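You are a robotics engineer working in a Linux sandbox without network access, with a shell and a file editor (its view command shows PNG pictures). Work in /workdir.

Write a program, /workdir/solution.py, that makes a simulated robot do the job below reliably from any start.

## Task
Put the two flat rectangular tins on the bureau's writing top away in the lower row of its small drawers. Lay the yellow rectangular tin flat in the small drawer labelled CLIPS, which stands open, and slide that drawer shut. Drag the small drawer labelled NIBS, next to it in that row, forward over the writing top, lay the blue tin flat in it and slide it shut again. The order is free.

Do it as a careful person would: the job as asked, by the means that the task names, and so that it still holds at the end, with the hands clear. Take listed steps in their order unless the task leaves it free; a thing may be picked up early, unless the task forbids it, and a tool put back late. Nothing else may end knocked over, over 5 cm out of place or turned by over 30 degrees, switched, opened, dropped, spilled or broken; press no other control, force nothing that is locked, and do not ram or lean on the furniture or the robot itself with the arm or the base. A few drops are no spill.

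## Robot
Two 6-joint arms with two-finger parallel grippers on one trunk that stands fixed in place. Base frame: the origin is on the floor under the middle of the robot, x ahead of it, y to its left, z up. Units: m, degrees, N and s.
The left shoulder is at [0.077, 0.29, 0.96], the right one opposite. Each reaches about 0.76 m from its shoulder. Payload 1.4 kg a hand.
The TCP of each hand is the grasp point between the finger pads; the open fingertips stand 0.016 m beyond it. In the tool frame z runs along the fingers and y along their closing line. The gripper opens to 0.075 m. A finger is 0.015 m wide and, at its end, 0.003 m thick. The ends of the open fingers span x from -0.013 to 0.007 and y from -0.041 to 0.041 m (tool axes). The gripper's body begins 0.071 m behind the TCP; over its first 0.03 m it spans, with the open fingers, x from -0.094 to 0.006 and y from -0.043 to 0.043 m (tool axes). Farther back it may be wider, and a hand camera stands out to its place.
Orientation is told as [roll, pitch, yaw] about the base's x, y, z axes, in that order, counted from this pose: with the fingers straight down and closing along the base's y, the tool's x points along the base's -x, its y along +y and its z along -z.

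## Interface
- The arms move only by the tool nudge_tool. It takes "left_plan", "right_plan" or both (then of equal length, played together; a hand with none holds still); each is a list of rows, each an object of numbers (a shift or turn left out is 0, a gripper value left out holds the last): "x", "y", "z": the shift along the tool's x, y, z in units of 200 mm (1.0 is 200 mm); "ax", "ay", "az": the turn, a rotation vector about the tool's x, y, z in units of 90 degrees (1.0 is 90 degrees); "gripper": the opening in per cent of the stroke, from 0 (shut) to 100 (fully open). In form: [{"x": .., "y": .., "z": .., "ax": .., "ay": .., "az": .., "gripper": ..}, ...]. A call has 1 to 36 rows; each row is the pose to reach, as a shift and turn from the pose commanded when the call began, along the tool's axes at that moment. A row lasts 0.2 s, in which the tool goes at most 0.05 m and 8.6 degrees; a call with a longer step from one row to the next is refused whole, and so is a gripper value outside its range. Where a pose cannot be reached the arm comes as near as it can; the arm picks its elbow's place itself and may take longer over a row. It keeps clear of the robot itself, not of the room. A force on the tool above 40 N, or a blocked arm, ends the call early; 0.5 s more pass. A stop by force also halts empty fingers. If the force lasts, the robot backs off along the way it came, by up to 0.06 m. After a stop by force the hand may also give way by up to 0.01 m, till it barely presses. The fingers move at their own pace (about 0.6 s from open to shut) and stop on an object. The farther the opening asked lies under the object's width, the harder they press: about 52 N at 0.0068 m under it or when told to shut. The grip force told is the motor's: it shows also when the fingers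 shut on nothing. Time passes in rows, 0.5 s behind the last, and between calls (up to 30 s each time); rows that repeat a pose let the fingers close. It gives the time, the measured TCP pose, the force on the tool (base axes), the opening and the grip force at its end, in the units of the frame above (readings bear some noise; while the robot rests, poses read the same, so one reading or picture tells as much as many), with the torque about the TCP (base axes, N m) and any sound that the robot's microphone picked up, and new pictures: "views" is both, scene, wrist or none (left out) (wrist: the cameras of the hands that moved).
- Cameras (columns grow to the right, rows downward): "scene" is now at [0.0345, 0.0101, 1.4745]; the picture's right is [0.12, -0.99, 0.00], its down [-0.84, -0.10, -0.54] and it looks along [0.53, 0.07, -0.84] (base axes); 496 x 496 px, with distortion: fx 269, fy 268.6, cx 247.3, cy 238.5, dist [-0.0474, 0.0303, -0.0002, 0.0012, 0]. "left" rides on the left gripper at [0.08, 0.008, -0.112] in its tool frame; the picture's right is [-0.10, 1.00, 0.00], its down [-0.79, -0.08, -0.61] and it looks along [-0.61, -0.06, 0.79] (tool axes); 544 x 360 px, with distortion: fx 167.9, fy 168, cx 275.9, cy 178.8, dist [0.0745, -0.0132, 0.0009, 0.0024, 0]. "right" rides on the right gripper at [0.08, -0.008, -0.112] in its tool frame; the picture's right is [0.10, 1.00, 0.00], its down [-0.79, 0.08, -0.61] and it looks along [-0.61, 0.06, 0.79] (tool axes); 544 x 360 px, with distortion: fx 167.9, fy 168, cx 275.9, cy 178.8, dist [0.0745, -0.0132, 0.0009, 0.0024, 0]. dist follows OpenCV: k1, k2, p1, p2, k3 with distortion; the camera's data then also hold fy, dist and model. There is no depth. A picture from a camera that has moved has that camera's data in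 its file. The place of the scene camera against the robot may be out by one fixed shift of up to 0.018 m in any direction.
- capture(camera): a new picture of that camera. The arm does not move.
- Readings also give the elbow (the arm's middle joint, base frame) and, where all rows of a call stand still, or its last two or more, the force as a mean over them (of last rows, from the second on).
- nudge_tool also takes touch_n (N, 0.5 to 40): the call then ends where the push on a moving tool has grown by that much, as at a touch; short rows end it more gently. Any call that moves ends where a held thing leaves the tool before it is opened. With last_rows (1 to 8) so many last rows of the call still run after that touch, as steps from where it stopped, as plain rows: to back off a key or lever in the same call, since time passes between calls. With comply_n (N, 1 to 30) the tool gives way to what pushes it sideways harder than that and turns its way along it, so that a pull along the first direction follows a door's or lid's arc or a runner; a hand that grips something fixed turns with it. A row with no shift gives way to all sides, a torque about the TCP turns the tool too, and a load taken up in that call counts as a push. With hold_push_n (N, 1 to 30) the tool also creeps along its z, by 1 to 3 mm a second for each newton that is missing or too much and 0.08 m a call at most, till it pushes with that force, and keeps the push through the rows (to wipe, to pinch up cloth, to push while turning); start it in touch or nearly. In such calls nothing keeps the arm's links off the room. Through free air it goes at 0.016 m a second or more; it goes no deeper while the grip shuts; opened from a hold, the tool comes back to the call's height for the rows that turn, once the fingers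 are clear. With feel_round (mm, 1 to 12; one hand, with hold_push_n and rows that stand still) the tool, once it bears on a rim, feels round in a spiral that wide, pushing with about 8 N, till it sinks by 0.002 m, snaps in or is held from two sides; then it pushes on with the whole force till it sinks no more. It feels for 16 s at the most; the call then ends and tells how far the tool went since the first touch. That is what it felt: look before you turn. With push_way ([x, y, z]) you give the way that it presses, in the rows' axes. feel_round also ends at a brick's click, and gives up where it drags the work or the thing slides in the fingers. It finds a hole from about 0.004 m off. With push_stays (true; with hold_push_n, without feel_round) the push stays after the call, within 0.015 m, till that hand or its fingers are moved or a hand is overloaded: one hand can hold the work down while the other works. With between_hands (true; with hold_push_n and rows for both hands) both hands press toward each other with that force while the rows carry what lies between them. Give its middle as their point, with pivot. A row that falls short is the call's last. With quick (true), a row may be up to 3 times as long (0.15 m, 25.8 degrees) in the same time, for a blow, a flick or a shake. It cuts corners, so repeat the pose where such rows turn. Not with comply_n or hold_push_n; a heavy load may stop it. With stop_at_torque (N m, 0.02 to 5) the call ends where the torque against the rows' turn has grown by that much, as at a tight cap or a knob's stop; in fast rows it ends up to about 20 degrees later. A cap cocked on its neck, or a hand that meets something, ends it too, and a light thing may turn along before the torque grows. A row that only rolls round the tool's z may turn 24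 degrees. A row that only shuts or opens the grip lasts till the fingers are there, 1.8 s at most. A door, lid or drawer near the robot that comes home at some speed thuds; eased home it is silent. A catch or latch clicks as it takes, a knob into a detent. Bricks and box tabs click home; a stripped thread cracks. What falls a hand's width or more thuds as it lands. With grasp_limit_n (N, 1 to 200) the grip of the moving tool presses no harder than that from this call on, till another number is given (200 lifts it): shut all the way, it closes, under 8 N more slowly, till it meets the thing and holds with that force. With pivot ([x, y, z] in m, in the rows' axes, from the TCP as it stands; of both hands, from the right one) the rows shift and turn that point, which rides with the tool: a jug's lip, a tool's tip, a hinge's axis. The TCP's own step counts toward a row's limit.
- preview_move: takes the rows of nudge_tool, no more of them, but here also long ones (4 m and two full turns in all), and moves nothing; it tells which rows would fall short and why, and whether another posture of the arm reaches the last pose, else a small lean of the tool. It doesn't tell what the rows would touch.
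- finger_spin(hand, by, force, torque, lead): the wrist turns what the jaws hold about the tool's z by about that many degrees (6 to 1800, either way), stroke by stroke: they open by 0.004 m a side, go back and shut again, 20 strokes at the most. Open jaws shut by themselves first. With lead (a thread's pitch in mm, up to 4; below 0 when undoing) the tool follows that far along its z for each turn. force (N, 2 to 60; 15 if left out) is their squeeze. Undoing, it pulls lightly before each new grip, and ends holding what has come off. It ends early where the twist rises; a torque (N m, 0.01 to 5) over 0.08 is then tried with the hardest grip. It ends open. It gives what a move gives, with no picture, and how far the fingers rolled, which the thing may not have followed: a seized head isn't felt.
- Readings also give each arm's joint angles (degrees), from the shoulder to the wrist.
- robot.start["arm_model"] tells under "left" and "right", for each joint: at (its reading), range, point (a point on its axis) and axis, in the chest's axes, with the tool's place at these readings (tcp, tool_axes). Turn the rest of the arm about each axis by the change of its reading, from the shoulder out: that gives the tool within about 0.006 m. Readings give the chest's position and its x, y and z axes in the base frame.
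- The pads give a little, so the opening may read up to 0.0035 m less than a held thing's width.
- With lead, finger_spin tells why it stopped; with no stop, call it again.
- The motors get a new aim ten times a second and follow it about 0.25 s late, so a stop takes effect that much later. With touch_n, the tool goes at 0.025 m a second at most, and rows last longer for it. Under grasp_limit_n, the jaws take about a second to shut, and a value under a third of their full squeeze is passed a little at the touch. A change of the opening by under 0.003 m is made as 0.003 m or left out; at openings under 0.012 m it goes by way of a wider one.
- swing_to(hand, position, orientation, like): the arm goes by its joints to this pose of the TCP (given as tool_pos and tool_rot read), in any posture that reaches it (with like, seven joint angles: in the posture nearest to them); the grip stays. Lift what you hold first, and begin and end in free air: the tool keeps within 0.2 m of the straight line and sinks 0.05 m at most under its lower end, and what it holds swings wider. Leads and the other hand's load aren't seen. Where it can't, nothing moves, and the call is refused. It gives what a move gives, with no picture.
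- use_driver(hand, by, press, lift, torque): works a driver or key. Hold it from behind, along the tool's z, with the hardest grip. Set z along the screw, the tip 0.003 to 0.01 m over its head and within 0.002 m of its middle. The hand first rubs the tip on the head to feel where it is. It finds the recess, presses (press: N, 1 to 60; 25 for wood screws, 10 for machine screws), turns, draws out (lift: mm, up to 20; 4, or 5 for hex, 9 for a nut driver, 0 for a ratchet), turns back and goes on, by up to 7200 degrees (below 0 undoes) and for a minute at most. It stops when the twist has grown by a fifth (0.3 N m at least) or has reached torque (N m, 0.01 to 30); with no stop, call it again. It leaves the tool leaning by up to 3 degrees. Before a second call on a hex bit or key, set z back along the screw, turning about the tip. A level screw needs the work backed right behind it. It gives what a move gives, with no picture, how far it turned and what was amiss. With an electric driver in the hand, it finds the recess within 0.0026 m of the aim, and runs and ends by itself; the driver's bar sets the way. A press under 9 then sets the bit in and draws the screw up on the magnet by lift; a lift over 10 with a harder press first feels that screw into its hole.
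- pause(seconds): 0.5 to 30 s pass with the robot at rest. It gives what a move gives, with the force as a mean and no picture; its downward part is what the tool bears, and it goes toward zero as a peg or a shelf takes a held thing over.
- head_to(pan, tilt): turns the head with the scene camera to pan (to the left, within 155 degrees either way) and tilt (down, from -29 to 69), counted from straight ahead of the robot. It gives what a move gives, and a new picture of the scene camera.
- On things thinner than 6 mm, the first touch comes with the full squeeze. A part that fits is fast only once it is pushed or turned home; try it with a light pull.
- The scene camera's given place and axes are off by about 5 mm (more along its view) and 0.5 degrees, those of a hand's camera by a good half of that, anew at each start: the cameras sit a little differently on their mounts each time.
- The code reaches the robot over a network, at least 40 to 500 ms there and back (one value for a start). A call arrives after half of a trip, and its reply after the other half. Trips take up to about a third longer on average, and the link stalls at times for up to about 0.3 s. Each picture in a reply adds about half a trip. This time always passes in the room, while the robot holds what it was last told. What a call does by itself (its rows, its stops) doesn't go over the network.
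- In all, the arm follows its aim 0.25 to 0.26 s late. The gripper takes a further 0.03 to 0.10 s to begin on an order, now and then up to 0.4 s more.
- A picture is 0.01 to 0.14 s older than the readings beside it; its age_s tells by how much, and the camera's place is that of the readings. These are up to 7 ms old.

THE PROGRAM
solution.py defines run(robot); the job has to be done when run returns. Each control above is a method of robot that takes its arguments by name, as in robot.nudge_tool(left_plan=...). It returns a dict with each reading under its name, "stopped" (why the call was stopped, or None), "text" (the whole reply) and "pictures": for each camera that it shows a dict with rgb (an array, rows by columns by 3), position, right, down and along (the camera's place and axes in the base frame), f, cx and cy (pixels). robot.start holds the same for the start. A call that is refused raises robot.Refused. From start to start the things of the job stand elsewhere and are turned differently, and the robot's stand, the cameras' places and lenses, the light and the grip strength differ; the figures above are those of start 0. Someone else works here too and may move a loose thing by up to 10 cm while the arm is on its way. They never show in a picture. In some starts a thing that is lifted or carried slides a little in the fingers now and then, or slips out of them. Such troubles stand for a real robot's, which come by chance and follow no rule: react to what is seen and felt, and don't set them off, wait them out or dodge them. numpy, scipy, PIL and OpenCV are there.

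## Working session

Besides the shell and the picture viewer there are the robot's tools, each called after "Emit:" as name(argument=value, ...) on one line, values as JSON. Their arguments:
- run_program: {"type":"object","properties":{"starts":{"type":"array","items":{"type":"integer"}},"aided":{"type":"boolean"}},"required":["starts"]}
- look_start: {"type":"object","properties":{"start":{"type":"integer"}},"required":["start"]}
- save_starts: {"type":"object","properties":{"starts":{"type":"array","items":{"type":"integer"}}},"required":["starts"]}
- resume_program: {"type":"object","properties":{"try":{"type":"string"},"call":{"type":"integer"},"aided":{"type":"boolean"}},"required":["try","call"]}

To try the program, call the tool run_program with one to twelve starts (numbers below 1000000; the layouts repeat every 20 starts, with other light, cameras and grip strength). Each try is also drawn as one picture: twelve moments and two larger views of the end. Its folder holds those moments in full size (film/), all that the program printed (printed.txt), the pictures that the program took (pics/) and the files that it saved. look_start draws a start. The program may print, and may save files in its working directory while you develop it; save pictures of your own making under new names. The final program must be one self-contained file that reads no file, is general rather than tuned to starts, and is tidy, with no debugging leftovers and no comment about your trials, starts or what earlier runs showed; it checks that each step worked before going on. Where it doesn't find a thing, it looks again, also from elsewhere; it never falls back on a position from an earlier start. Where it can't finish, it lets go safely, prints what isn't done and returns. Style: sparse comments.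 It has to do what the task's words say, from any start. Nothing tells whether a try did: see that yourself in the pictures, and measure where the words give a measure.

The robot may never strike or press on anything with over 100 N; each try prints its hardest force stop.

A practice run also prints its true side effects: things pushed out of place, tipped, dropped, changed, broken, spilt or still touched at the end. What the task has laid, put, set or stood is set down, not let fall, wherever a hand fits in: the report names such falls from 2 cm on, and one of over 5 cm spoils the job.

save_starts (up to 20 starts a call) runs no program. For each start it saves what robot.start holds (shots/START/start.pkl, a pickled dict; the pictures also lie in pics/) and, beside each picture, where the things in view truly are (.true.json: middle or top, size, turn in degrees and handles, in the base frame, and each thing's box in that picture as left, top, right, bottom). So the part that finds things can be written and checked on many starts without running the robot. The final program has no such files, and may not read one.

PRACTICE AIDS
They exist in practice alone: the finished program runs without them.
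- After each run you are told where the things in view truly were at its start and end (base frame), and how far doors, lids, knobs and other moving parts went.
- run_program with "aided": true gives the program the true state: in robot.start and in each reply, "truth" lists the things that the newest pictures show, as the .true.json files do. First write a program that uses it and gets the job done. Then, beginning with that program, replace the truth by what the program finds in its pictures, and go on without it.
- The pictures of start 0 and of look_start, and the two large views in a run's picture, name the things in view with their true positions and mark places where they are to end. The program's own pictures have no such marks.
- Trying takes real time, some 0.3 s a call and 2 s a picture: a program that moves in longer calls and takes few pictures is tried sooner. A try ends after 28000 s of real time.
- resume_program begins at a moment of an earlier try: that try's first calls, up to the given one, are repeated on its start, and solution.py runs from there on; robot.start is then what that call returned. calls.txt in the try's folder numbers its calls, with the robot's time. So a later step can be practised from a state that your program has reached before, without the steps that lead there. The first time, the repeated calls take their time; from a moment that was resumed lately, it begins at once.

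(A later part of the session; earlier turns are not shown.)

View /workdir/m1.png

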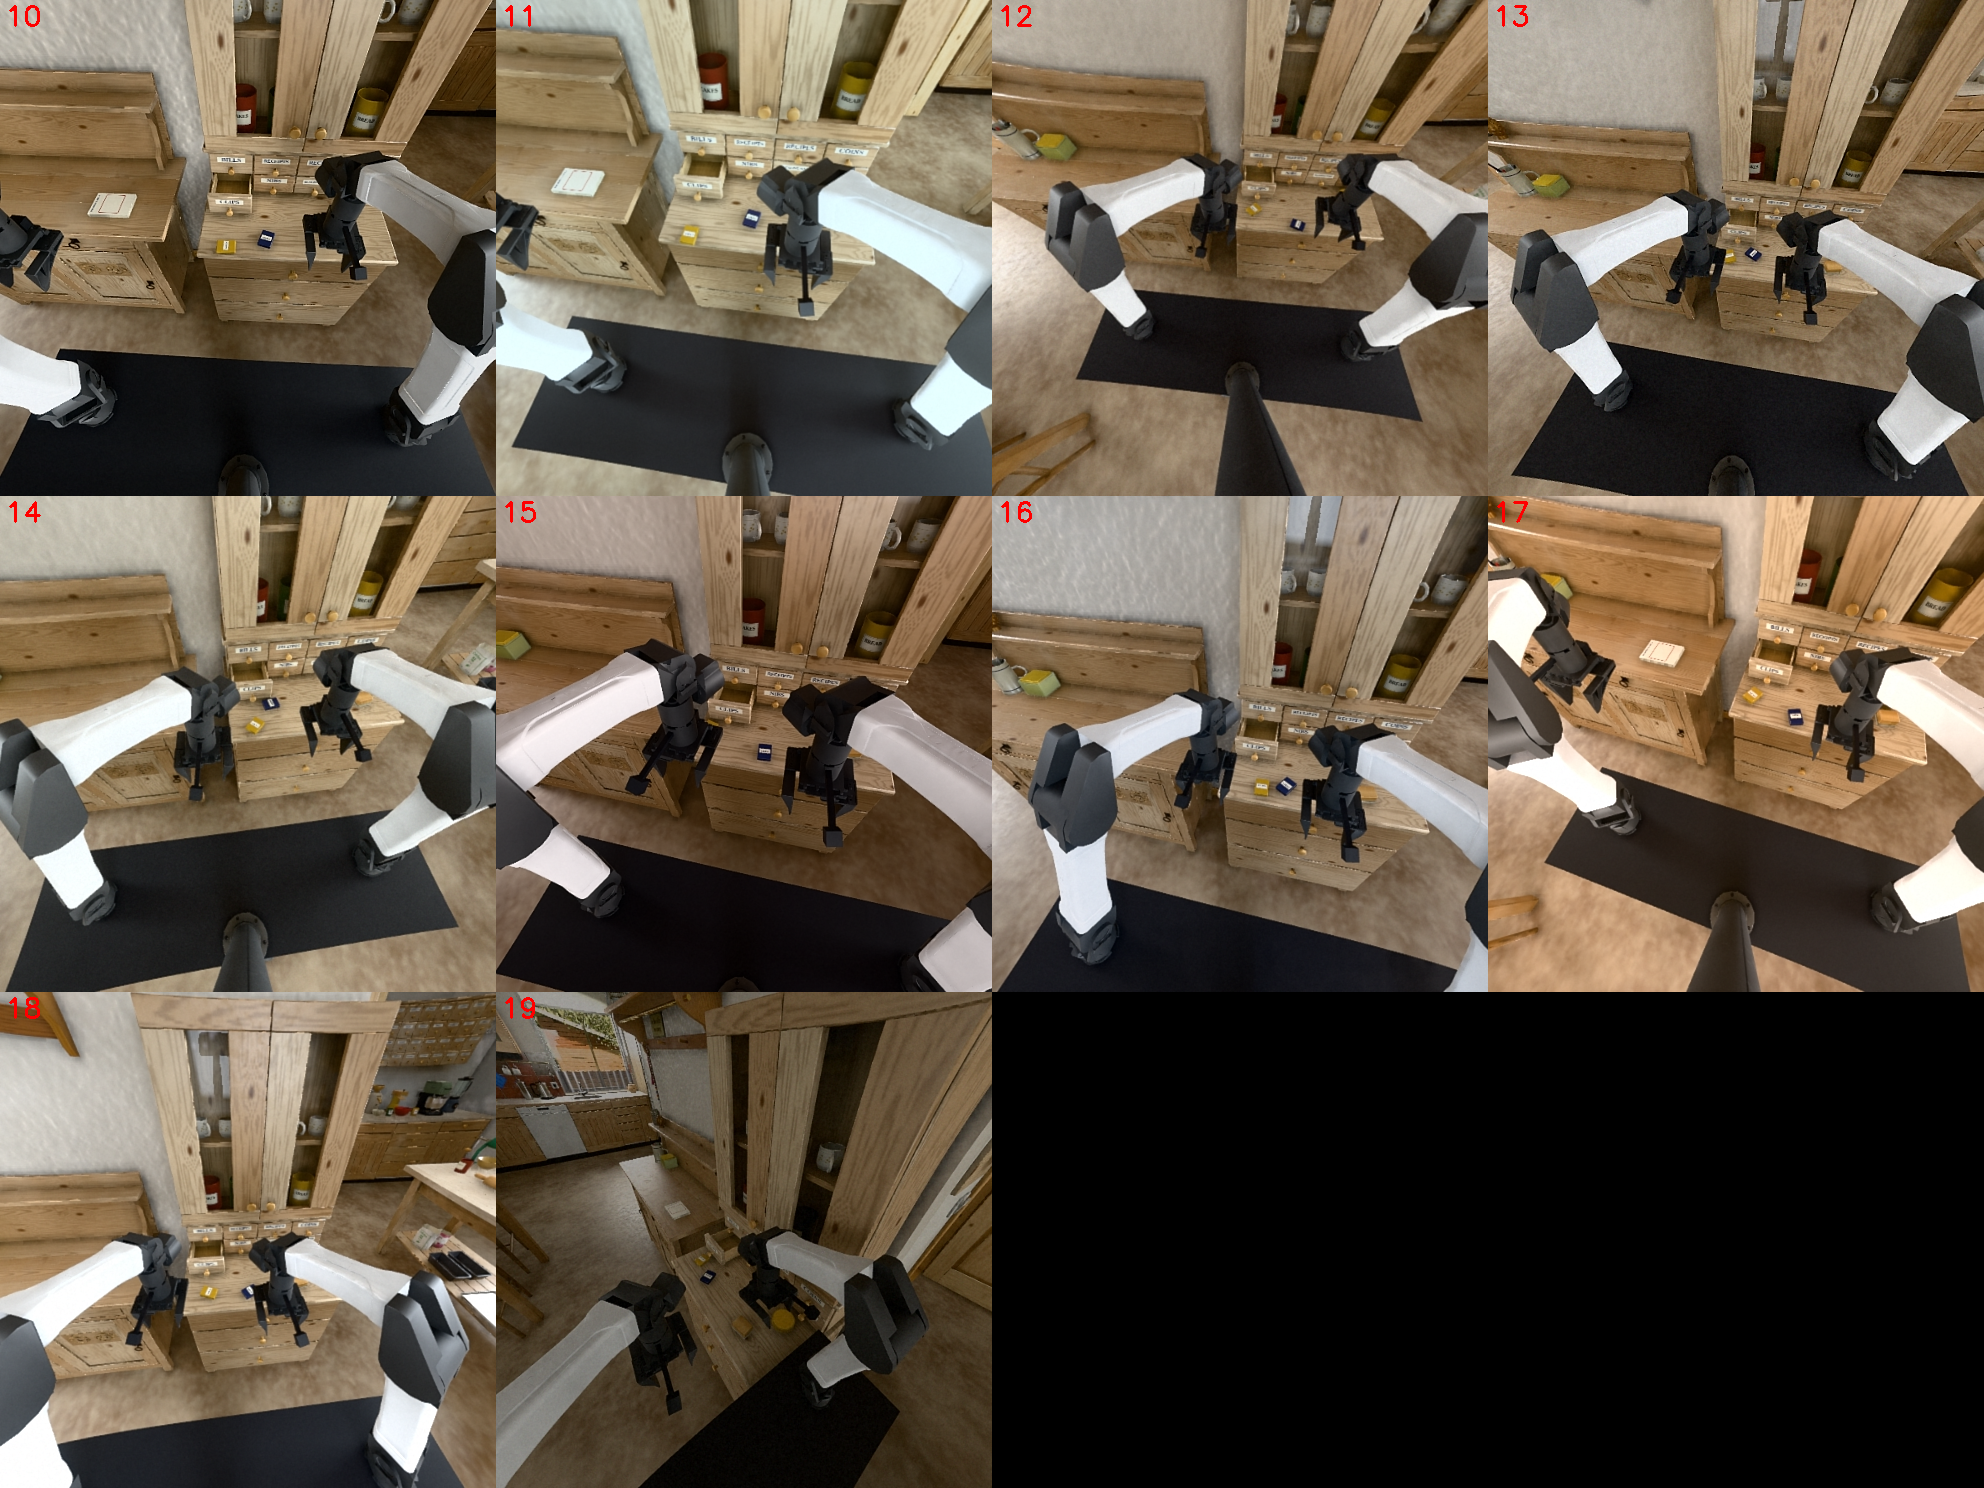

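```bash
cd /workdir; cat > tab.py <<'E'
import json,pickle,numpy as np
for i in range(20):
    d=pickle.load(open(f'shots/{i}/start.pkl','rb'))
    T={}
    for c in ['scene','left','right']:
        for t in json.load(open(f'shots/{i}/pics/000_{c}.true.json'))['things']: T[t['name']]=t
    print('==',i,d['head pan, tilt'],d['left_tool_pos'],d['right_tool_pos'],d['left_tool_rot'],d['right_tool_rot'],'f',d['pictures']['scene']['f'],d['pictures']['left']['f'],d['pictures']['left']['rgb'].shape,d['pictures']['scene']['rgb'].shape, d['pictures']['scene']['position'], d['chest position'])
    for n,t in sorted(T.items()):
        print('   ',n,{k:v for k,v in t.items() if k not in('name','box','moves','tilt')})
E
python3 tab.py
```

```text
== 0 [7.2, 57.4] [0.3052, 0.1342, 0.9538] [0.3067, -0.1285, 0.9949] [-0.1, 0.1, 0.0] [0.4, 0.1, 0.2] f 269.0 167.9 (360, 544, 3) (496, 496, 3) [0.0345 0.0101 1.4745] [0.0, -0.0, 0.96]
    clips drawer {'centre': [0.708, 0.086, 0.812], 'handles': [[0.632, 0.086, 0.806]], 'axis': [-1.0, 0.0, 0.0], 'now': 0.112, 'shut_open': [0.0, 0.112]}
    nib tin {'centre': [0.603, -0.123, 0.782], 'size': [0.044, 0.06, 0.014], 'yaw': 127.0, 'foot_top_z': [0.775, 0.789]}
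    nibs drawer {'centre': [0.82, -0.064, 0.812], 'handles': [[0.744, -0.064, 0.806]], 'axis': [-1.0, 0.0, 0.0], 'now': 0.0, 'shut_open': [0.0, 0.112]}
    paper clip tin {'centre': [0.601, 0.007, 0.782], 'size': [0.044, 0.06, 0.014], 'yaw': -70.0, 'foot_top_z': [0.775, 0.789]}
    polishing block {'centre': [0.541, -0.33, 0.792], 'size': [0.06, 0.044, 0.035], 'yaw': -80.0, 'foot_top_z': [0.775, 0.81]}
== 1 [-56.2, 46.8] [0.2741, -0.0034, 0.9552] [0.3069, -0.4529, 1.0102] [0.0, -0.5, -0.1] [0.3, -0.3, -0.2] f 203.9 167.9 (360, 544, 3) (496, 496, 3) [ 0.0066 -0.0786  1.4909] [-0.0001, -0.0, 0.9598]
    beeswax tin {'centre': [0.224, -0.761, 0.787], 'size': [0.08, 0.08, 0.023], 'yaw': -135.0, 'foot_top_z': [0.775, 0.798]}
    bills drawer {'centre': [0.606, -0.554, 0.897], 'handles': [[0.552, -0.501, 0.891]], 'axis': [-0.71, 0.71, 0.0], 'now': 0.0, 'shut_open': [0.0, 0.112]}
    bread tin {'centre': [0.331, -0.874, 1.051], 'size': [0.09, 0.09, 0.12], 'yaw': -148.0, 'foot_top_z': [0.991, 1.111]}
    cakes tin {'centre': [0.606, -0.6, 1.051], 'size': [0.09, 0.09, 0.12], 'yaw': -139.0, 'foot_top_z': [0.991, 1.111]}
    clips drawer {'centre': [0.526, -0.475, 0.812], 'handles': [[0.473, -0.421, 0.806]], 'axis': [-0.71, 0.71, 0.0], 'now': 0.112, 'shut_open': [0.0, 0.112]}
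    left cookbook cupboard door {'centre': [0.506, -0.56, 1.287], 'handles': [[0.402, -0.619, 1.058]], 'axis': [0.0, 0.0, -1.0], 'pivot': [0.605, -0.448, 0.978], 'now': 0.0, 'shut_open': [0.0, 100.0]}
    mocha cup {'centre': [0.526, -0.657, 1.307], 'size': [0.096, 0.06, 0.055], 'yaw': 174.0, 'foot_top_z': [1.28, 1.335]}
    nib tin {'centre': [0.307, -0.492, 0.782], 'size': [0.044, 0.06, 0.014], 'yaw': -166.0, 'foot_top_z': [0.775, 0.789]}
    nibs drawer {'centre': [0.5, -0.66, 0.812], 'handles': [[0.446, -0.607, 0.806]], 'axis': [-0.71, 0.71, 0.0], 'now': 0.0, 'shut_open': [0.0, 0.112]}
    paper clip tin {'centre': [0.404, -0.317, 0.782], 'size': [0.044, 0.06, 0.014], 'yaw': 58.0, 'foot_top_z': [0.775, 0.789]}
    pigeon clips {'top': [0.549, -0.498, 0.794], 'size': [0.129, 0.12], 'yaw': -45.0}
    polishing block {'centre': [0.159, -0.642, 0.792], 'size': [0.06, 0.044, 0.035], 'yaw': -125.0, 'foot_top_z': [0.775, 0.81]}
    receipts drawer {'centre': [0.5, -0.66, 0.897], 'handles': [[0.446, -0.607, 0.891]], 'axis': [-0.71, 0.71, 0.0], 'now': 0.0, 'shut_open': [0.0, 0.112]}
    recipes drawer {'centre': [0.394, -0.766, 0.897], 'handles': [[0.34, -0.713, 0.891]], 'axis': [-0.71, 0.71, 0.0], 'now': 0.0, 'shut_open': [0.0, 0.112]}
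    sealing wax drawer {'centre': [0.394, -0.766, 0.812], 'handles': [[0.34, -0.713, 0.806]], 'axis': [-0.71, 0.71, 0.0], 'now': 0.0, 'shut_open': [0.0, 0.112]}
    top bureau drawer {'centre': [0.33, -0.599, 0.648], 'handles': [[0.2, -0.469, 0.671]], 'axis': [-0.71, 0.71, 0.0], 'now': 0.0, 'shut_open': [0.0, 0.304]}
== 2 [-23.7, 49.1] [0.273, 0.0156, 0.9548] [0.2861, -0.2715, 1.0169] [0.0, -0.4, -0.1] [0.5, -0.1, 0.0] f 269.2 167.9 (360, 544, 3) (496, 496, 3) [ 0.0383 -0.0369  1.4871] [-0.0001, -0.0001, 0.9601]
    clips drawer {'centre': [0.708, -0.114, 0.812], 'handles': [[0.632, -0.114, 0.806]], 'axis': [-1.0, 0.0, 0.0], 'now': 0.112, 'shut_open': [0.0, 0.112]}
    nib tin {'centre': [0.612, -0.243, 0.782], 'size': [0.044, 0.06, 0.014], 'yaw': -150.0, 'foot_top_z': [0.775, 0.789]}
    nibs drawer {'centre': [0.82, -0.264, 0.812], 'handles': [[0.744, -0.264, 0.806]], 'axis': [-1.0, 0.0, 0.0], 'now': 0.0, 'shut_open': [0.0, 0.112]}
    paper clip tin {'centre': [0.532, -0.076, 0.782], 'size': [0.044, 0.06, 0.014], 'yaw': -108.0, 'foot_top_z': [0.775, 0.789]}
    polishing block {'centre': [0.55, -0.53, 0.792], 'size': [0.06, 0.044, 0.035], 'yaw': -80.0, 'foot_top_z': [0.775, 0.81]}
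== 3 [4.5, 50.6] [0.369, 0.208, 0.9531] [0.3167, -0.1092, 0.9783] [0.6, 0.7, -0.1] [-0.1, -0.6, -0.1] f 274.0 167.9 (360, 544, 3) (496, 496, 3) [0.0439 0.0071 1.4846] [0.0, -0.0001, 0.96]
    clips drawer {'centre': [0.708, 0.086, 0.812], 'handles': [[0.632, 0.086, 0.806]], 'axis': [-1.0, 0.0, 0.0], 'now': 0.112, 'shut_open': [0.0, 0.112]}
    label pad {'centre': [0.65, 0.5, 0.807], 'size': [0.1, 0.14, 0.014], 'yaw': 0.0, 'foot_top_z': [0.8, 0.814]}
    nib tin {'centre': [0.516, 0.013, 0.782], 'size': [0.044, 0.06, 0.014], 'yaw': 65.0, 'foot_top_z': [0.775, 0.789]}
    nibs drawer {'centre': [0.82, -0.064, 0.812], 'handles': [[0.744, -0.064, 0.806]], 'axis': [-1.0, 0.0, 0.0], 'now': 0.0, 'shut_open': [0.0, 0.112]}
    paper clip tin {'centre': [0.513, 0.133, 0.782], 'size': [0.044, 0.06, 0.014], 'yaw': -138.0, 'foot_top_z': [0.775, 0.789]}
    pigeon clips {'top': [0.74, 0.086, 0.794], 'size': [0.129, 0.12], 'yaw': 0.0}
    polishing block {'centre': [0.566, -0.315, 0.792], 'size': [0.06, 0.044, 0.035], 'yaw': -80.0, 'foot_top_z': [0.775, 0.81]}
== 4 [8.2, 45.9] [0.3061, 0.1344, 0.9538] [0.3785, -0.1851, 0.9536] [0.3, -0.4, -0.2] [0.3, 0.0, 0.1] f 237.3 167.9 (360, 544, 3) (496, 496, 3) [0.0486 0.0136 1.4924] [-0.0, 0.0001, 0.9601]
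    beeswax tin {'centre': [0.696, -0.33, 0.787], 'size': [0.08, 0.08, 0.023], 'yaw': -90.0, 'foot_top_z': [0.775, 0.798]}
    clips drawer {'centre': [0.708, 0.086, 0.812], 'handles': [[0.632, 0.086, 0.806]], 'axis': [-1.0, 0.0, 0.0], 'now': 0.112, 'shut_open': [0.0, 0.112]}
    nib tin {'centre': [0.576, -0.091, 0.782], 'size': [0.044, 0.06, 0.014], 'yaw': 5.0, 'foot_top_z': [0.775, 0.789]}
    nibs drawer {'centre': [0.82, -0.064, 0.812], 'handles': [[0.744, -0.064, 0.806]], 'axis': [-1.0, 0.0, 0.0], 'now': 0.0, 'shut_open': [0.0, 0.112]}
    paper clip tin {'centre': [0.601, 0.07, 0.782], 'size': [0.044, 0.06, 0.014], 'yaw': 77.0, 'foot_top_z': [0.775, 0.789]}
    pigeon clips {'top': [0.74, 0.086, 0.794], 'size': [0.129, 0.12], 'yaw': 0.0}
    polishing block {'centre': [0.536, -0.33, 0.792], 'size': [0.06, 0.044, 0.035], 'yaw': -80.0, 'foot_top_z': [0.775, 0.81]}
    recipes drawer {'centre': [0.82, -0.214, 0.897], 'handles': [[0.744, -0.214, 0.891]], 'axis': [-1.0, 0.0, 0.0], 'now': 0.0, 'shut_open': [0.0, 0.112]}
    top bureau drawer {'centre': [0.657, -0.14, 0.648], 'handles': [[0.473, -0.14, 0.671]], 'axis': [-1.0, 0.0, 0.0], 'now': 0.0, 'shut_open': [0.0, 0.304]}
== 5 [-17.2, 51.6] [0.358, 0.169, 0.9547] [0.3516, -0.1796, 0.9545] [0.3, -0.4, -0.1] [0.6, -0.2, 0.0] f 206.0 167.9 (360, 544, 3) (496, 496, 3) [ 0.0389 -0.0262  1.4831] [0.0001, 0.0, 0.9599]
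    beeswax tin {'centre': [0.646, -0.38, 0.787], 'size': [0.08, 0.08, 0.023], 'yaw': -90.0, 'foot_top_z': [0.775, 0.798]}
    bills drawer {'centre': [0.77, 0.036, 0.897], 'handles': [[0.694, 0.036, 0.891]], 'axis': [-1.0, 0.0, 0.0], 'now': 0.0, 'shut_open': [0.0, 0.112]}
    clips drawer {'centre': [0.658, 0.036, 0.812], 'handles': [[0.582, 0.036, 0.806]], 'axis': [-1.0, 0.0, 0.0], 'now': 0.112, 'shut_open': [0.0, 0.112]}
    label pad {'centre': [0.6, 0.45, 0.807], 'size': [0.1, 0.14, 0.014], 'yaw': 0.0, 'foot_top_z': [0.8, 0.814]}
    nib tin {'centre': [0.548, -0.047, 0.782], 'size': [0.044, 0.06, 0.014], 'yaw': -156.0, 'foot_top_z': [0.775, 0.789]}
    nibs drawer {'centre': [0.77, -0.114, 0.812], 'handles': [[0.694, -0.114, 0.806]], 'axis': [-1.0, 0.0, 0.0], 'now': 0.0, 'shut_open': [0.0, 0.112]}
    paper clip tin {'centre': [0.491, 0.087, 0.782], 'size': [0.044, 0.06, 0.014], 'yaw': -141.0, 'foot_top_z': [0.775, 0.789]}
    pigeon clips {'top': [0.69, 0.036, 0.794], 'size': [0.129, 0.12], 'yaw': 0.0}
    polishing block {'centre': [0.516, -0.311, 0.792], 'size': [0.06, 0.044, 0.035], 'yaw': -80.0, 'foot_top_z': [0.775, 0.81]}
    receipts drawer {'centre': [0.77, -0.114, 0.897], 'handles': [[0.694, -0.114, 0.891]], 'axis': [-1.0, 0.0, 0.0], 'now': 0.0, 'shut_open': [0.0, 0.112]}
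    recipes drawer {'centre': [0.77, -0.264, 0.897], 'handles': [[0.694, -0.264, 0.891]], 'axis': [-1.0, 0.0, 0.0], 'now': 0.0, 'shut_open': [0.0, 0.112]}
    sealing wax drawer {'centre': [0.77, -0.264, 0.812], 'handles': [[0.694, -0.264, 0.806]], 'axis': [-1.0, 0.0, 0.0], 'now': 0.0, 'shut_open': [0.0, 0.112]}
    top bureau drawer {'centre': [0.607, -0.19, 0.648], 'handles': [[0.423, -0.19, 0.671]], 'axis': [-1.0, 0.0, 0.0], 'now': 0.0, 'shut_open': [0.0, 0.304]}
== 6 [-47.7, 49.3] [0.2723, -0.0053, 0.9557] [0.3023, -0.4451, 0.9538] [-0.4, -0.1, -0.1] [0.2, -0.3, -0.2] f 266.5 167.9 (360, 544, 3) (496, 496, 3) [ 0.0156 -0.0679  1.4867] [0.0001, 0.0001, 0.96]
    beeswax tin {'centre': [0.188, -0.725, 0.787], 'size': [0.08, 0.08, 0.023], 'yaw': -135.0, 'foot_top_z': [0.775, 0.798]}
    bills drawer {'centre': [0.57, -0.519, 0.897], 'handles': [[0.516, -0.465, 0.891]], 'axis': [-0.71, 0.71, 0.0], 'now': 0.0, 'shut_open': [0.0, 0.112]}
    cakes tin {'centre': [0.57, -0.565, 1.051], 'size': [0.09, 0.09, 0.12], 'yaw': -139.0, 'foot_top_z': [0.991, 1.111]}
    clips drawer {'centre': [0.491, -0.44, 0.812], 'handles': [[0.437, -0.386, 0.806]], 'axis': [-0.71, 0.71, 0.0], 'now': 0.112, 'shut_open': [0.0, 0.112]}
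    coins drawer {'centre': [0.252, -0.837, 0.897], 'handles': [[0.198, -0.784, 0.891]], 'axis': [-0.71, 0.71, 0.0], 'now': 0.0, 'shut_open': [0.0, 0.112]}
    left cookbook cupboard door {'centre': [0.471, -0.525, 1.287], 'handles': [[0.366, -0.584, 1.058]], 'axis': [0.0, 0.0, -1.0], 'pivot': [0.57, -0.413, 0.978], 'now': 0.0, 'shut_open': [0.0, 100.0]}
    nib tin {'centre': [0.231, -0.447, 0.782], 'size': [0.044, 0.06, 0.014], 'yaw': -59.0, 'foot_top_z': [0.775, 0.789]}
    nibs drawer {'centre': [0.464, -0.625, 0.812], 'handles': [[0.41, -0.571, 0.806]], 'axis': [-0.71, 0.71, 0.0], 'now': 0.0, 'shut_open': [0.0, 0.112]}
    paper clip tin {'centre': [0.412, -0.269, 0.782], 'size': [0.044, 0.06, 0.014], 'yaw': -153.0, 'foot_top_z': [0.775, 0.789]}
    pigeon clips {'top': [0.514, -0.463, 0.794], 'size': [0.129, 0.12], 'yaw': -45.0}
    polishing block {'centre': [0.123, -0.607, 0.792], 'size': [0.06, 0.044, 0.035], 'yaw': -125.0, 'foot_top_z': [0.775, 0.81]}
    receipts drawer {'centre': [0.464, -0.625, 0.897], 'handles': [[0.41, -0.571, 0.891]], 'axis': [-0.71, 0.71, 0.0], 'now': 0.0, 'shut_open': [0.0, 0.112]}
    recipes drawer {'centre': [0.358, -0.731, 0.897], 'handles': [[0.304, -0.678, 0.891]], 'axis': [-0.71, 0.71, 0.0], 'now': 0.0, 'shut_open': [0.0, 0.112]}
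    sealing wax drawer {'centre': [0.358, -0.731, 0.812], 'handles': [[0.304, -0.678, 0.806]], 'axis': [-0.71, 0.71, 0.0], 'now': 0.0, 'shut_open': [0.0, 0.112]}
    soups tin {'centre': [0.48, -0.652, 1.051], 'size': [0.09, 0.09, 0.12], 'yaw': -130.0, 'foot_top_z': [0.991, 1.111]}
    top bureau drawer {'centre': [0.295, -0.563, 0.648], 'handles': [[0.165, -0.434, 0.671]], 'axis': [-0.71, 0.71, 0.0], 'now': 0.0, 'shut_open': [0.0, 0.304]}
== 7 [-33.4, 46.2] [0.4036, 0.369, 0.9405] [0.2738, -0.3802, 0.9994] [0.3, 0.6, 0.3] [-0.3, 0.2, 0.4] f 254.2 167.9 (360, 544, 3) (496, 496, 3) [ 0.0336 -0.0523  1.4917] [-0.0, -0.0001, 0.96]
    beeswax tin {'centre': [0.33, -0.725, 0.787], 'size': [0.08, 0.08, 0.023], 'yaw': -135.0, 'foot_top_z': [0.775, 0.798]}
    clips drawer {'centre': [0.632, -0.44, 0.812], 'handles': [[0.579, -0.386, 0.806]], 'axis': [-0.71, 0.71, 0.0], 'now': 0.112, 'shut_open': [0.0, 0.112]}
    nib tin {'centre': [0.442, -0.407, 0.782], 'size': [0.044, 0.06, 0.014], 'yaw': 120.0, 'foot_top_z': [0.775, 0.789]}
    nibs drawer {'centre': [0.605, -0.625, 0.812], 'handles': [[0.552, -0.571, 0.806]], 'axis': [-0.71, 0.71, 0.0], 'now': 0.0, 'shut_open': [0.0, 0.112]}
    paper clip tin {'centre': [0.559, -0.271, 0.782], 'size': [0.044, 0.06, 0.014], 'yaw': -48.0, 'foot_top_z': [0.775, 0.789]}
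    polishing block {'centre': [0.255, -0.651, 0.792], 'size': [0.06, 0.044, 0.035], 'yaw': -125.0, 'foot_top_z': [0.775, 0.81]}
    receipts drawer {'centre': [0.605, -0.625, 0.897], 'handles': [[0.552, -0.571, 0.891]], 'axis': [-0.71, 0.71, 0.0], 'now': 0.0, 'shut_open': [0.0, 0.112]}
    recipes drawer {'centre': [0.499, -0.731, 0.897], 'handles': [[0.446, -0.678, 0.891]], 'axis': [-0.71, 0.71, 0.0], 'now': 0.0, 'shut_open': [0.0, 0.112]}
    soups tin {'centre': [0.621, -0.652, 1.051], 'size': [0.09, 0.09, 0.12], 'yaw': -130.0, 'foot_top_z': [0.991, 1.111]}
    top bureau drawer {'centre': [0.436, -0.563, 0.648], 'handles': [[0.306, -0.434, 0.671]], 'axis': [-0.71, 0.71, 0.0], 'now': 0.0, 'shut_open': [0.0, 0.304]}
== 8 [-45.9, 47.2] [0.2715, -0.0249, 0.9559] [0.2854, -0.356, 0.9976] [-0.5, -0.1, -0.3] [0.2, -0.4, 0.5] f 233.8 167.9 (360, 544, 3) (496, 496, 3) [ 0.0195 -0.0676  1.4901] [-0.0, 0.0, 0.96]
    beeswax tin {'centre': [0.27, -0.496, 0.787], 'size': [0.08, 0.08, 0.023], 'yaw': 180.0, 'foot_top_z': [0.775, 0.798]}
    clips drawer {'centre': [0.686, -0.508, 0.812], 'handles': [[0.686, -0.432, 0.806]], 'axis': [0.0, 1.0, 0.0], 'now': 0.112, 'shut_open': [0.0, 0.112]}
    coins drawer {'centre': [0.236, -0.62, 0.897], 'handles': [[0.236, -0.544, 0.891]], 'axis': [0.0, 1.0, 0.0], 'now': 0.0, 'shut_open': [0.0, 0.112]}
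    jams tin {'centre': [0.392, -0.651, 1.051], 'size': [0.09, 0.09, 0.12], 'yaw': 177.0, 'foot_top_z': [0.991, 1.111]}
    mocha cup {'centre': [0.341, -0.636, 1.307], 'size': [0.096, 0.06, 0.055], 'yaw': 129.0, 'foot_top_z': [1.28, 1.335]}
    nib tin {'centre': [0.538, -0.322, 0.782], 'size': [0.044, 0.06, 0.014], 'yaw': 115.0, 'foot_top_z': [0.775, 0.789]}
    nibs drawer {'centre': [0.536, -0.62, 0.812], 'handles': [[0.536, -0.544, 0.806]], 'axis': [0.0, 1.0, 0.0], 'now': 0.0, 'shut_open': [0.0, 0.112]}
    paper clip tin {'centre': [0.572, -0.406, 0.782], 'size': [0.044, 0.06, 0.014], 'yaw': -164.0, 'foot_top_z': [0.775, 0.789]}
    pigeon clips {'top': [0.686, -0.541, 0.794], 'size': [0.129, 0.12], 'yaw': -90.0}
    polishing block {'centre': [0.27, -0.403, 0.792], 'size': [0.06, 0.044, 0.035], 'yaw': -170.0, 'foot_top_z': [0.775, 0.81]}
    receipts drawer {'centre': [0.536, -0.62, 0.897], 'handles': [[0.536, -0.544, 0.891]], 'axis': [0.0, 1.0, 0.0], 'now': 0.0, 'shut_open': [0.0, 0.112]}
    recipes drawer {'centre': [0.386, -0.62, 0.897], 'handles': [[0.386, -0.544, 0.891]], 'axis': [0.0, 1.0, 0.0], 'now': 0.0, 'shut_open': [0.0, 0.112]}
    right cookbook cupboard door {'centre': [0.308, -0.554, 1.287], 'handles': [[0.424, -0.522, 1.058]], 'axis': [0.0, 0.0, 1.0], 'pivot': [0.159, -0.545, 0.978], 'now': 0.0, 'shut_open': [0.0, 100.0]}
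    sealing wax drawer {'centre': [0.386, -0.62, 0.812], 'handles': [[0.386, -0.544, 0.806]], 'axis': [0.0, 1.0, 0.0], 'now': 0.0, 'shut_open': [0.0, 0.112]}
    spare keys drawer {'centre': [0.236, -0.62, 0.812], 'handles': [[0.236, -0.544, 0.806]], 'axis': [0.0, 1.0, 0.0], 'now': 0.0, 'shut_open': [0.0, 0.112]}
    top bureau drawer {'centre': [0.46, -0.457, 0.648], 'handles': [[0.46, -0.273, 0.671]], 'axis': [0.0, 1.0, 0.0], 'now': 0.0, 'shut_open': [0.0, 0.304]}
== 9 [18.8, 62.4] [0.2963, 0.5569, 0.956] [0.3238, -0.0848, 0.9548] [0.9, 0.1, 0.2] [0.1, -0.5, 0.2] f 226.8 167.9 (360, 544, 3) (496, 496, 3) [0.0239 0.0237 1.4677] [0.0001, 0.0001, 0.96]
    beeswax tin {'centre': [0.646, -0.28, 0.787], 'size': [0.08, 0.08, 0.023], 'yaw': -90.0, 'foot_top_z': [0.775, 0.798]}
    clips drawer {'centre': [0.658, 0.136, 0.812], 'handles': [[0.582, 0.136, 0.806]], 'axis': [-1.0, 0.0, 0.0], 'now': 0.112, 'shut_open': [0.0, 0.112]}
    label pad {'centre': [0.6, 0.55, 0.807], 'size': [0.1, 0.14, 0.014], 'yaw': 0.0, 'foot_top_z': [0.8, 0.814]}
    nib tin {'centre': [0.553, 0.077, 0.782], 'size': [0.044, 0.06, 0.014], 'yaw': -86.0, 'foot_top_z': [0.775, 0.789]}
    nibs drawer {'centre': [0.77, -0.014, 0.812], 'handles': [[0.694, -0.014, 0.806]], 'axis': [-1.0, 0.0, 0.0], 'now': 0.0, 'shut_open': [0.0, 0.112]}
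    paper clip tin {'centre': [0.468, 0.198, 0.782], 'size': [0.044, 0.06, 0.014], 'yaw': -38.0, 'foot_top_z': [0.775, 0.789]}
    pigeon clips {'top': [0.69, 0.136, 0.794], 'size': [0.129, 0.12], 'yaw': 0.0}
    polishing block {'centre': [0.516, -0.257, 0.792], 'size': [0.06, 0.044, 0.035], 'yaw': -80.0, 'foot_top_z': [0.775, 0.81]}
    sideboard right drawer {'centre': [0.642, 0.69, 0.705], 'handles': [[0.481, 0.69, 0.705]], 'axis': [-1.0, 0.0, 0.0], 'now': 0.0, 'shut_open': [0.0, 0.256]}
    top bureau drawer {'centre': [0.607, -0.09, 0.648], 'handles': [[0.423, -0.09, 0.671]], 'axis': [-1.0, 0.0, 0.0], 'now': 0.0, 'shut_open': [0.0, 0.304]}
== 10 [2.6, 54.4] [0.2579, 0.465, 0.9995] [0.3557, -0.1707, 0.9542] [0.7, 0.0, 0.1] [0.4, -0.1, 0.2] f 262.7 167.9 (360, 544, 3) (496, 496, 3) [0.0391 0.0038 1.4789] [-0.0001, 0.0, 0.9599]
    beeswax tin {'centre': [0.696, -0.33, 0.787], 'size': [0.08, 0.08, 0.023], 'yaw': -90.0, 'foot_top_z': [0.775, 0.798]}
    clips drawer {'centre': [0.708, 0.086, 0.812], 'handles': [[0.632, 0.086, 0.806]], 'axis': [-1.0, 0.0, 0.0], 'now': 0.112, 'shut_open': [0.0, 0.112]}
    label pad {'centre': [0.65, 0.5, 0.807], 'size': [0.1, 0.14, 0.014], 'yaw': 0.0, 'foot_top_z': [0.8, 0.814]}
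    nib tin {'centre': [0.548, -0.041, 0.782], 'size': [0.044, 0.06, 0.014], 'yaw': 73.0, 'foot_top_z': [0.775, 0.789]}
    nibs drawer {'centre': [0.82, -0.064, 0.812], 'handles': [[0.744, -0.064, 0.806]], 'axis': [-1.0, 0.0, 0.0], 'now': 0.0, 'shut_open': [0.0, 0.112]}
    paper clip tin {'centre': [0.512, 0.088, 0.782], 'size': [0.044, 0.06, 0.014], 'yaw': -178.0, 'foot_top_z': [0.775, 0.789]}
    pigeon clips {'top': [0.74, 0.086, 0.794], 'size': [0.129, 0.12], 'yaw': 0.0}
    polishing block {'centre': [0.566, -0.278, 0.792], 'size': [0.06, 0.044, 0.035], 'yaw': -80.0, 'foot_top_z': [0.775, 0.81]}
    top bureau drawer {'centre': [0.657, -0.14, 0.648], 'handles': [[0.473, -0.14, 0.671]], 'axis': [-1.0, 0.0, 0.0], 'now': 0.0, 'shut_open': [0.0, 0.304]}
== 11 [7.6, 58.9] [0.2161, 0.5063, 1.0138] [0.2686, -0.0526, 0.9541] [0.7, 0.3, 0.2] [-0.1, -0.3, 0.1] f 273.5 167.9 (360, 544, 3) (496, 496, 3) [0.0324 0.0105 1.4724] [0.0001, 0.0001, 0.96]
    beeswax tin {'centre': [0.646, -0.18, 0.787], 'size': [0.08, 0.08, 0.023], 'yaw': -90.0, 'foot_top_z': [0.775, 0.798]}
    clips drawer {'centre': [0.658, 0.236, 0.812], 'handles': [[0.582, 0.236, 0.806]], 'axis': [-1.0, 0.0, 0.0], 'now': 0.112, 'shut_open': [0.0, 0.112]}
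    nib tin {'centre': [0.539, 0.057, 0.782], 'size': [0.044, 0.06, 0.014], 'yaw': 78.0, 'foot_top_z': [0.775, 0.789]}
    nibs drawer {'centre': [0.77, 0.086, 0.812], 'handles': [[0.694, 0.086, 0.806]], 'axis': [-1.0, 0.0, 0.0], 'now': 0.0, 'shut_open': [0.0, 0.112]}
    paper clip tin {'centre': [0.456, 0.236, 0.782], 'size': [0.044, 0.06, 0.014], 'yaw': 86.0, 'foot_top_z': [0.775, 0.789]}
    pigeon clips {'top': [0.69, 0.236, 0.794], 'size': [0.129, 0.12], 'yaw': 0.0}
    polishing block {'centre': [0.562, -0.18, 0.792], 'size': [0.06, 0.044, 0.035], 'yaw': -80.0, 'foot_top_z': [0.775, 0.81]}
== 12 [5.8, 60.1] [0.3118, 0.1201, 0.9539] [0.3613, -0.2395, 0.9537] [0.5, 0.0, 0.1] [-0.3, 0.1, 0.2] f 196.3 167.9 (360, 544, 3) (496, 496, 3) [0.031  0.0079 1.4708] [0.0001, 0.0001, 0.9602]
    beeswax tin {'centre': [0.696, -0.43, 0.787], 'size': [0.08, 0.08, 0.023], 'yaw': -90.0, 'foot_top_z': [0.775, 0.798]}
    clips drawer {'centre': [0.708, -0.014, 0.812], 'handles': [[0.632, -0.014, 0.806]], 'axis': [-1.0, 0.0, 0.0], 'now': 0.112, 'shut_open': [0.0, 0.112]}
    nib tin {'centre': [0.515, -0.194, 0.782], 'size': [0.044, 0.06, 0.014], 'yaw': 159.0, 'foot_top_z': [0.775, 0.789]}
    nibs drawer {'centre': [0.82, -0.164, 0.812], 'handles': [[0.744, -0.164, 0.806]], 'axis': [-1.0, 0.0, 0.0], 'now': 0.0, 'shut_open': [0.0, 0.112]}
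    paper clip tin {'centre': [0.58, -0.002, 0.782], 'size': [0.044, 0.06, 0.014], 'yaw': 44.0, 'foot_top_z': [0.775, 0.789]}
    polishing block {'centre': [0.566, -0.366, 0.792], 'size': [0.06, 0.044, 0.035], 'yaw': -80.0, 'foot_top_z': [0.775, 0.81]}
    top bureau drawer {'centre': [0.657, -0.24, 0.648], 'handles': [[0.473, -0.24, 0.671]], 'axis': [-1.0, 0.0, 0.0], 'now': 0.0, 'shut_open': [0.0, 0.304]}
== 13 [8.3, 48.8] [0.3012, 0.1422, 0.979] [0.3146, -0.1113, 0.9542] [-0.6, -0.1, -0.1] [0.1, -0.2, 0.2] f 211.6 167.9 (360, 544, 3) (496, 496, 3) [0.0454 0.0134 1.4876] [-0.0, 0.0001, 0.96]
    clips drawer {'centre': [0.708, 0.086, 0.812], 'handles': [[0.632, 0.086, 0.806]], 'axis': [-1.0, 0.0, 0.0], 'now': 0.112, 'shut_open': [0.0, 0.112]}
    nib tin {'centre': [0.591, 0.014, 0.782], 'size': [0.044, 0.06, 0.014], 'yaw': 149.0, 'foot_top_z': [0.775, 0.789]}
    nibs drawer {'centre': [0.82, -0.064, 0.812], 'handles': [[0.744, -0.064, 0.806]], 'axis': [-1.0, 0.0, 0.0], 'now': 0.0, 'shut_open': [0.0, 0.112]}
    paper clip tin {'centre': [0.565, 0.111, 0.782], 'size': [0.044, 0.06, 0.014], 'yaw': -66.0, 'foot_top_z': [0.775, 0.789]}
    polishing block {'centre': [0.566, -0.3, 0.792], 'size': [0.06, 0.044, 0.035], 'yaw': -80.0, 'foot_top_z': [0.775, 0.81]}
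== 14 [-8.0, 55.9] [0.2692, 0.0411, 0.955] [0.3034, -0.252, 0.954] [-0.6, 0.0, -0.2] [0.5, -0.3, 0.0] f 245.0 167.9 (360, 544, 3) (496, 496, 3) [ 0.0365 -0.0116  1.4767] [0.0, 0.0, 0.9599]
    clips drawer {'centre': [0.708, -0.114, 0.812], 'handles': [[0.632, -0.114, 0.806]], 'axis': [-1.0, 0.0, 0.0], 'now': 0.112, 'shut_open': [0.0, 0.112]}
    nib tin {'centre': [0.621, -0.181, 0.782], 'size': [0.044, 0.06, 0.014], 'yaw': -170.0, 'foot_top_z': [0.775, 0.789]}
    nibs drawer {'centre': [0.82, -0.264, 0.812], 'handles': [[0.744, -0.264, 0.806]], 'axis': [-1.0, 0.0, 0.0], 'now': 0.0, 'shut_open': [0.0, 0.112]}
    paper clip tin {'centre': [0.529, -0.108, 0.782], 'size': [0.044, 0.06, 0.014], 'yaw': 46.0, 'foot_top_z': [0.775, 0.789]}
    polishing block {'centre': [0.594, -0.53, 0.792], 'size': [0.06, 0.044, 0.035], 'yaw': -80.0, 'foot_top_z': [0.775, 0.81]}
== 15 [11.5, 50.6] [0.2763, 0.1879, 1.0228] [0.2621, -0.0734, 1.0087] [-0.2, -0.1, 0.1] [0.5, 0.1, 0.0] f 268.6 167.9 (360, 544, 3) (496, 496, 3) [0.0424 0.018  1.4847] [-0.0001, -0.0, 0.96]
    clips drawer {'centre': [0.708, 0.186, 0.812], 'handles': [[0.632, 0.186, 0.806]], 'axis': [-1.0, 0.0, 0.0], 'now': 0.112, 'shut_open': [0.0, 0.112]}
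    nib tin {'centre': [0.545, 0.043, 0.782], 'size': [0.044, 0.06, 0.014], 'yaw': 94.0, 'foot_top_z': [0.775, 0.789]}
    nibs drawer {'centre': [0.82, 0.036, 0.812], 'handles': [[0.744, 0.036, 0.806]], 'axis': [-1.0, 0.0, 0.0], 'now': 0.0, 'shut_open': [0.0, 0.112]}
    paper clip tin {'centre': [0.606, 0.248, 0.782], 'size': [0.044, 0.06, 0.014], 'yaw': -106.0, 'foot_top_z': [0.775, 0.789]}
    polishing block {'centre': [0.601, -0.23, 0.792], 'size': [0.06, 0.044, 0.035], 'yaw': -80.0, 'foot_top_z': [0.775, 0.81]}
== 16 [12.0, 44.6] [0.3579, 0.1651, 0.9544] [0.3149, -0.1078, 0.9544] [-0.5, 0.0, -0.1] [0.7, -0.1, 0.1] f 258.7 167.9 (360, 544, 3) (496, 496, 3) [0.0489 0.0201 1.4945] [-0.0001, -0.0001, 0.9601]
    clips drawer {'centre': [0.708, 0.086, 0.812], 'handles': [[0.632, 0.086, 0.806]], 'axis': [-1.0, 0.0, 0.0], 'now': 0.112, 'shut_open': [0.0, 0.112]}
    nib tin {'centre': [0.553, -0.034, 0.782], 'size': [0.044, 0.06, 0.014], 'yaw': 56.0, 'foot_top_z': [0.775, 0.789]}
    nibs drawer {'centre': [0.82, -0.064, 0.812], 'handles': [[0.744, -0.064, 0.806]], 'axis': [-1.0, 0.0, 0.0], 'now': 0.0, 'shut_open': [0.0, 0.112]}
    paper clip tin {'centre': [0.532, 0.044, 0.782], 'size': [0.044, 0.06, 0.014], 'yaw': -88.0, 'foot_top_z': [0.775, 0.789]}
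    pigeon clips {'top': [0.74, 0.086, 0.794], 'size': [0.129, 0.12], 'yaw': 0.0}
    polishing block {'centre': [0.566, -0.282, 0.792], 'size': [0.06, 0.044, 0.035], 'yaw': -80.0, 'foot_top_z': [0.775, 0.81]}
== 17 [17.0, 60.7] [0.2566, 0.4665, 1.0095] [0.3115, -0.1219, 0.9544] [0.7, 0.1, 0.2] [-0.1, -0.5, 0.2] f 249.8 167.9 (360, 544, 3) (496, 496, 3) [0.027  0.0224 1.47  ] [0.0001, -0.0, 0.96]
    clips drawer {'centre': [0.708, 0.086, 0.812], 'handles': [[0.632, 0.086, 0.806]], 'axis': [-1.0, 0.0, 0.0], 'now': 0.112, 'shut_open': [0.0, 0.112]}
    label pad {'centre': [0.65, 0.5, 0.807], 'size': [0.1, 0.14, 0.014], 'yaw': 0.0, 'foot_top_z': [0.8, 0.814]}
    nib tin {'centre': [0.527, -0.039, 0.782], 'size': [0.044, 0.06, 0.014], 'yaw': -70.0, 'foot_top_z': [0.775, 0.789]}
    nibs drawer {'centre': [0.82, -0.064, 0.812], 'handles': [[0.744, -0.064, 0.806]], 'axis': [-1.0, 0.0, 0.0], 'now': 0.0, 'shut_open': [0.0, 0.112]}
    paper clip tin {'centre': [0.574, 0.121, 0.782], 'size': [0.044, 0.06, 0.014], 'yaw': 62.0, 'foot_top_z': [0.775, 0.789]}
    polishing block {'centre': [0.605, -0.33, 0.792], 'size': [0.06, 0.044, 0.035], 'yaw': -80.0, 'foot_top_z': [0.775, 0.81]}
== 18 [-5.8, 39.8] [0.3541, 0.1738, 0.9539] [0.3085, -0.127, 0.9544] [0.1, 0.0, 0.0] [0.6, -0.3, 0.1] f 215.1 167.9 (360, 544, 3) (496, 496, 3) [ 0.0551 -0.0102  1.5028] [0.0001, 0.0001, 0.96]
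    clips drawer {'centre': [0.708, 0.086, 0.812], 'handles': [[0.632, 0.086, 0.806]], 'axis': [-1.0, 0.0, 0.0], 'now': 0.112, 'shut_open': [0.0, 0.112]}
    nib tin {'centre': [0.547, -0.084, 0.782], 'size': [0.044, 0.06, 0.014], 'yaw': 26.0, 'foot_top_z': [0.775, 0.789]}
    nibs drawer {'centre': [0.82, -0.064, 0.812], 'handles': [[0.744, -0.064, 0.806]], 'axis': [-1.0, 0.0, 0.0], 'now': 0.0, 'shut_open': [0.0, 0.112]}
    paper clip tin {'centre': [0.558, 0.077, 0.782], 'size': [0.044, 0.06, 0.014], 'yaw': 159.0, 'foot_top_z': [0.775, 0.789]}
    pigeon clips {'top': [0.74, 0.086, 0.794], 'size': [0.129, 0.12], 'yaw': 0.0}
    polishing block {'centre': [0.566, -0.285, 0.792], 'size': [0.06, 0.044, 0.035], 'yaw': -80.0, 'foot_top_z': [0.775, 0.81]}
== 19 [-35.4, 40.0] [0.2707, -0.0268, 0.956] [0.2341, -0.3169, 0.9527] [-0.5, 0.1, -0.2] [0.2, -0.2, 0.4] f 219.3 167.9 (360, 544, 3) (496, 496, 3) [ 0.0369 -0.0587  1.5025] [0.0, -0.0001, 0.9601]
    beeswax tin {'centre': [0.27, -0.396, 0.787], 'size': [0.08, 0.08, 0.023], 'yaw': 180.0, 'foot_top_z': [0.775, 0.798]}
    clips drawer {'centre': [0.686, -0.408, 0.812], 'handles': [[0.686, -0.332, 0.806]], 'axis': [0.0, 1.0, 0.0], 'now': 0.112, 'shut_open': [0.0, 0.112]}
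    coins drawer {'centre': [0.236, -0.52, 0.897], 'handles': [[0.236, -0.444, 0.891]], 'axis': [0.0, 1.0, 0.0], 'now': 0.0, 'shut_open': [0.0, 0.112]}
    jams tin {'centre': [0.392, -0.551, 1.051], 'size': [0.09, 0.09, 0.12], 'yaw': 178.0, 'foot_top_z': [0.991, 1.111]}
    nib tin {'centre': [0.594, -0.275, 0.782], 'size': [0.044, 0.06, 0.014], 'yaw': -153.0, 'foot_top_z': [0.775, 0.789]}
    nibs drawer {'centre': [0.536, -0.52, 0.812], 'handles': [[0.536, -0.444, 0.806]], 'axis': [0.0, 1.0, 0.0], 'now': 0.0, 'shut_open': [0.0, 0.112]}
    paper clip tin {'centre': [0.694, -0.299, 0.782], 'size': [0.044, 0.06, 0.014], 'yaw': -165.0, 'foot_top_z': [0.775, 0.789]}
    pigeon clips {'top': [0.686, -0.44, 0.794], 'size': [0.129, 0.12], 'yaw': -90.0}
    polishing block {'centre': [0.332, -0.266, 0.792], 'size': [0.06, 0.044, 0.035], 'yaw': -170.0, 'foot_top_z': [0.775, 0.81]}
    receipts drawer {'centre': [0.536, -0.52, 0.897], 'handles': [[0.536, -0.444, 0.891]], 'axis': [0.0, 1.0, 0.0], 'now': 0.0, 'shut_open': [0.0, 0.112]}
    recipes drawer {'centre': [0.386, -0.52, 0.897], 'handles': [[0.386, -0.444, 0.891]], 'axis': [0.0, 1.0, 0.0], 'now': 0.0, 'shut_open': [0.0, 0.112]}
    right cookbook cupboard door {'centre': [0.308, -0.454, 1.287], 'handles': [[0.424, -0.422, 1.058]], 'axis': [0.0, 0.0, 1.0], 'pivot': [0.159, -0.445, 0.978], 'now': 0.0, 'shut_open': [0.0, 100.0]}
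    sealing wax drawer {'centre': [0.386, -0.52, 0.812], 'handles': [[0.386, -0.444, 0.806]], 'axis': [0.0, 1.0, 0.0], 'now': 0.0, 'shut_open': [0.0, 0.112]}
    soups tin {'centre': [0.528, -0.55, 1.051], 'size': [0.09, 0.09, 0.12], 'yaw': -175.0, 'foot_top_z': [0.991, 1.111]}
    spare keys drawer {'centre': [0.236, -0.52, 0.812], 'handles': [[0.236, -0.444, 0.806]], 'axis': [0.0, 1.0, 0.0], 'now': 0.0, 'shut_open': [0.0, 0.112]}
    top bureau drawer {'centre': [0.46, -0.357, 0.648], 'handles': [[0.46, -0.173, 0.671]], 'axis': [0.0, 1.0, 0.0], 'now': 0.0, 'shut_open': [0.0, 0.304]}
```

```bash
cd /workdir; python3 -c "
import cv2,numpy as np
a=cv2.imread('shots/10/pics/000_scene.png')[120:300,180:420]
b=cv2.imread('shots/2/pics/000_scene.png')[120:300,130:370]
c=cv2.imread('shots/6/pics/000_scene.png')[240:420,0:240]
d=cv2.imread('shots/8/pics/000_scene.png')[150:330,140:380]
im=np.vstack([np.hstack([a,b]),np.hstack([c,d])])
cv2.imwrite('v.png',cv2.resize(im,None,fx=3.3,fy=3.3,interpolation=cv2.INTER_CUBIC))
"
```

```text
(no output)
```

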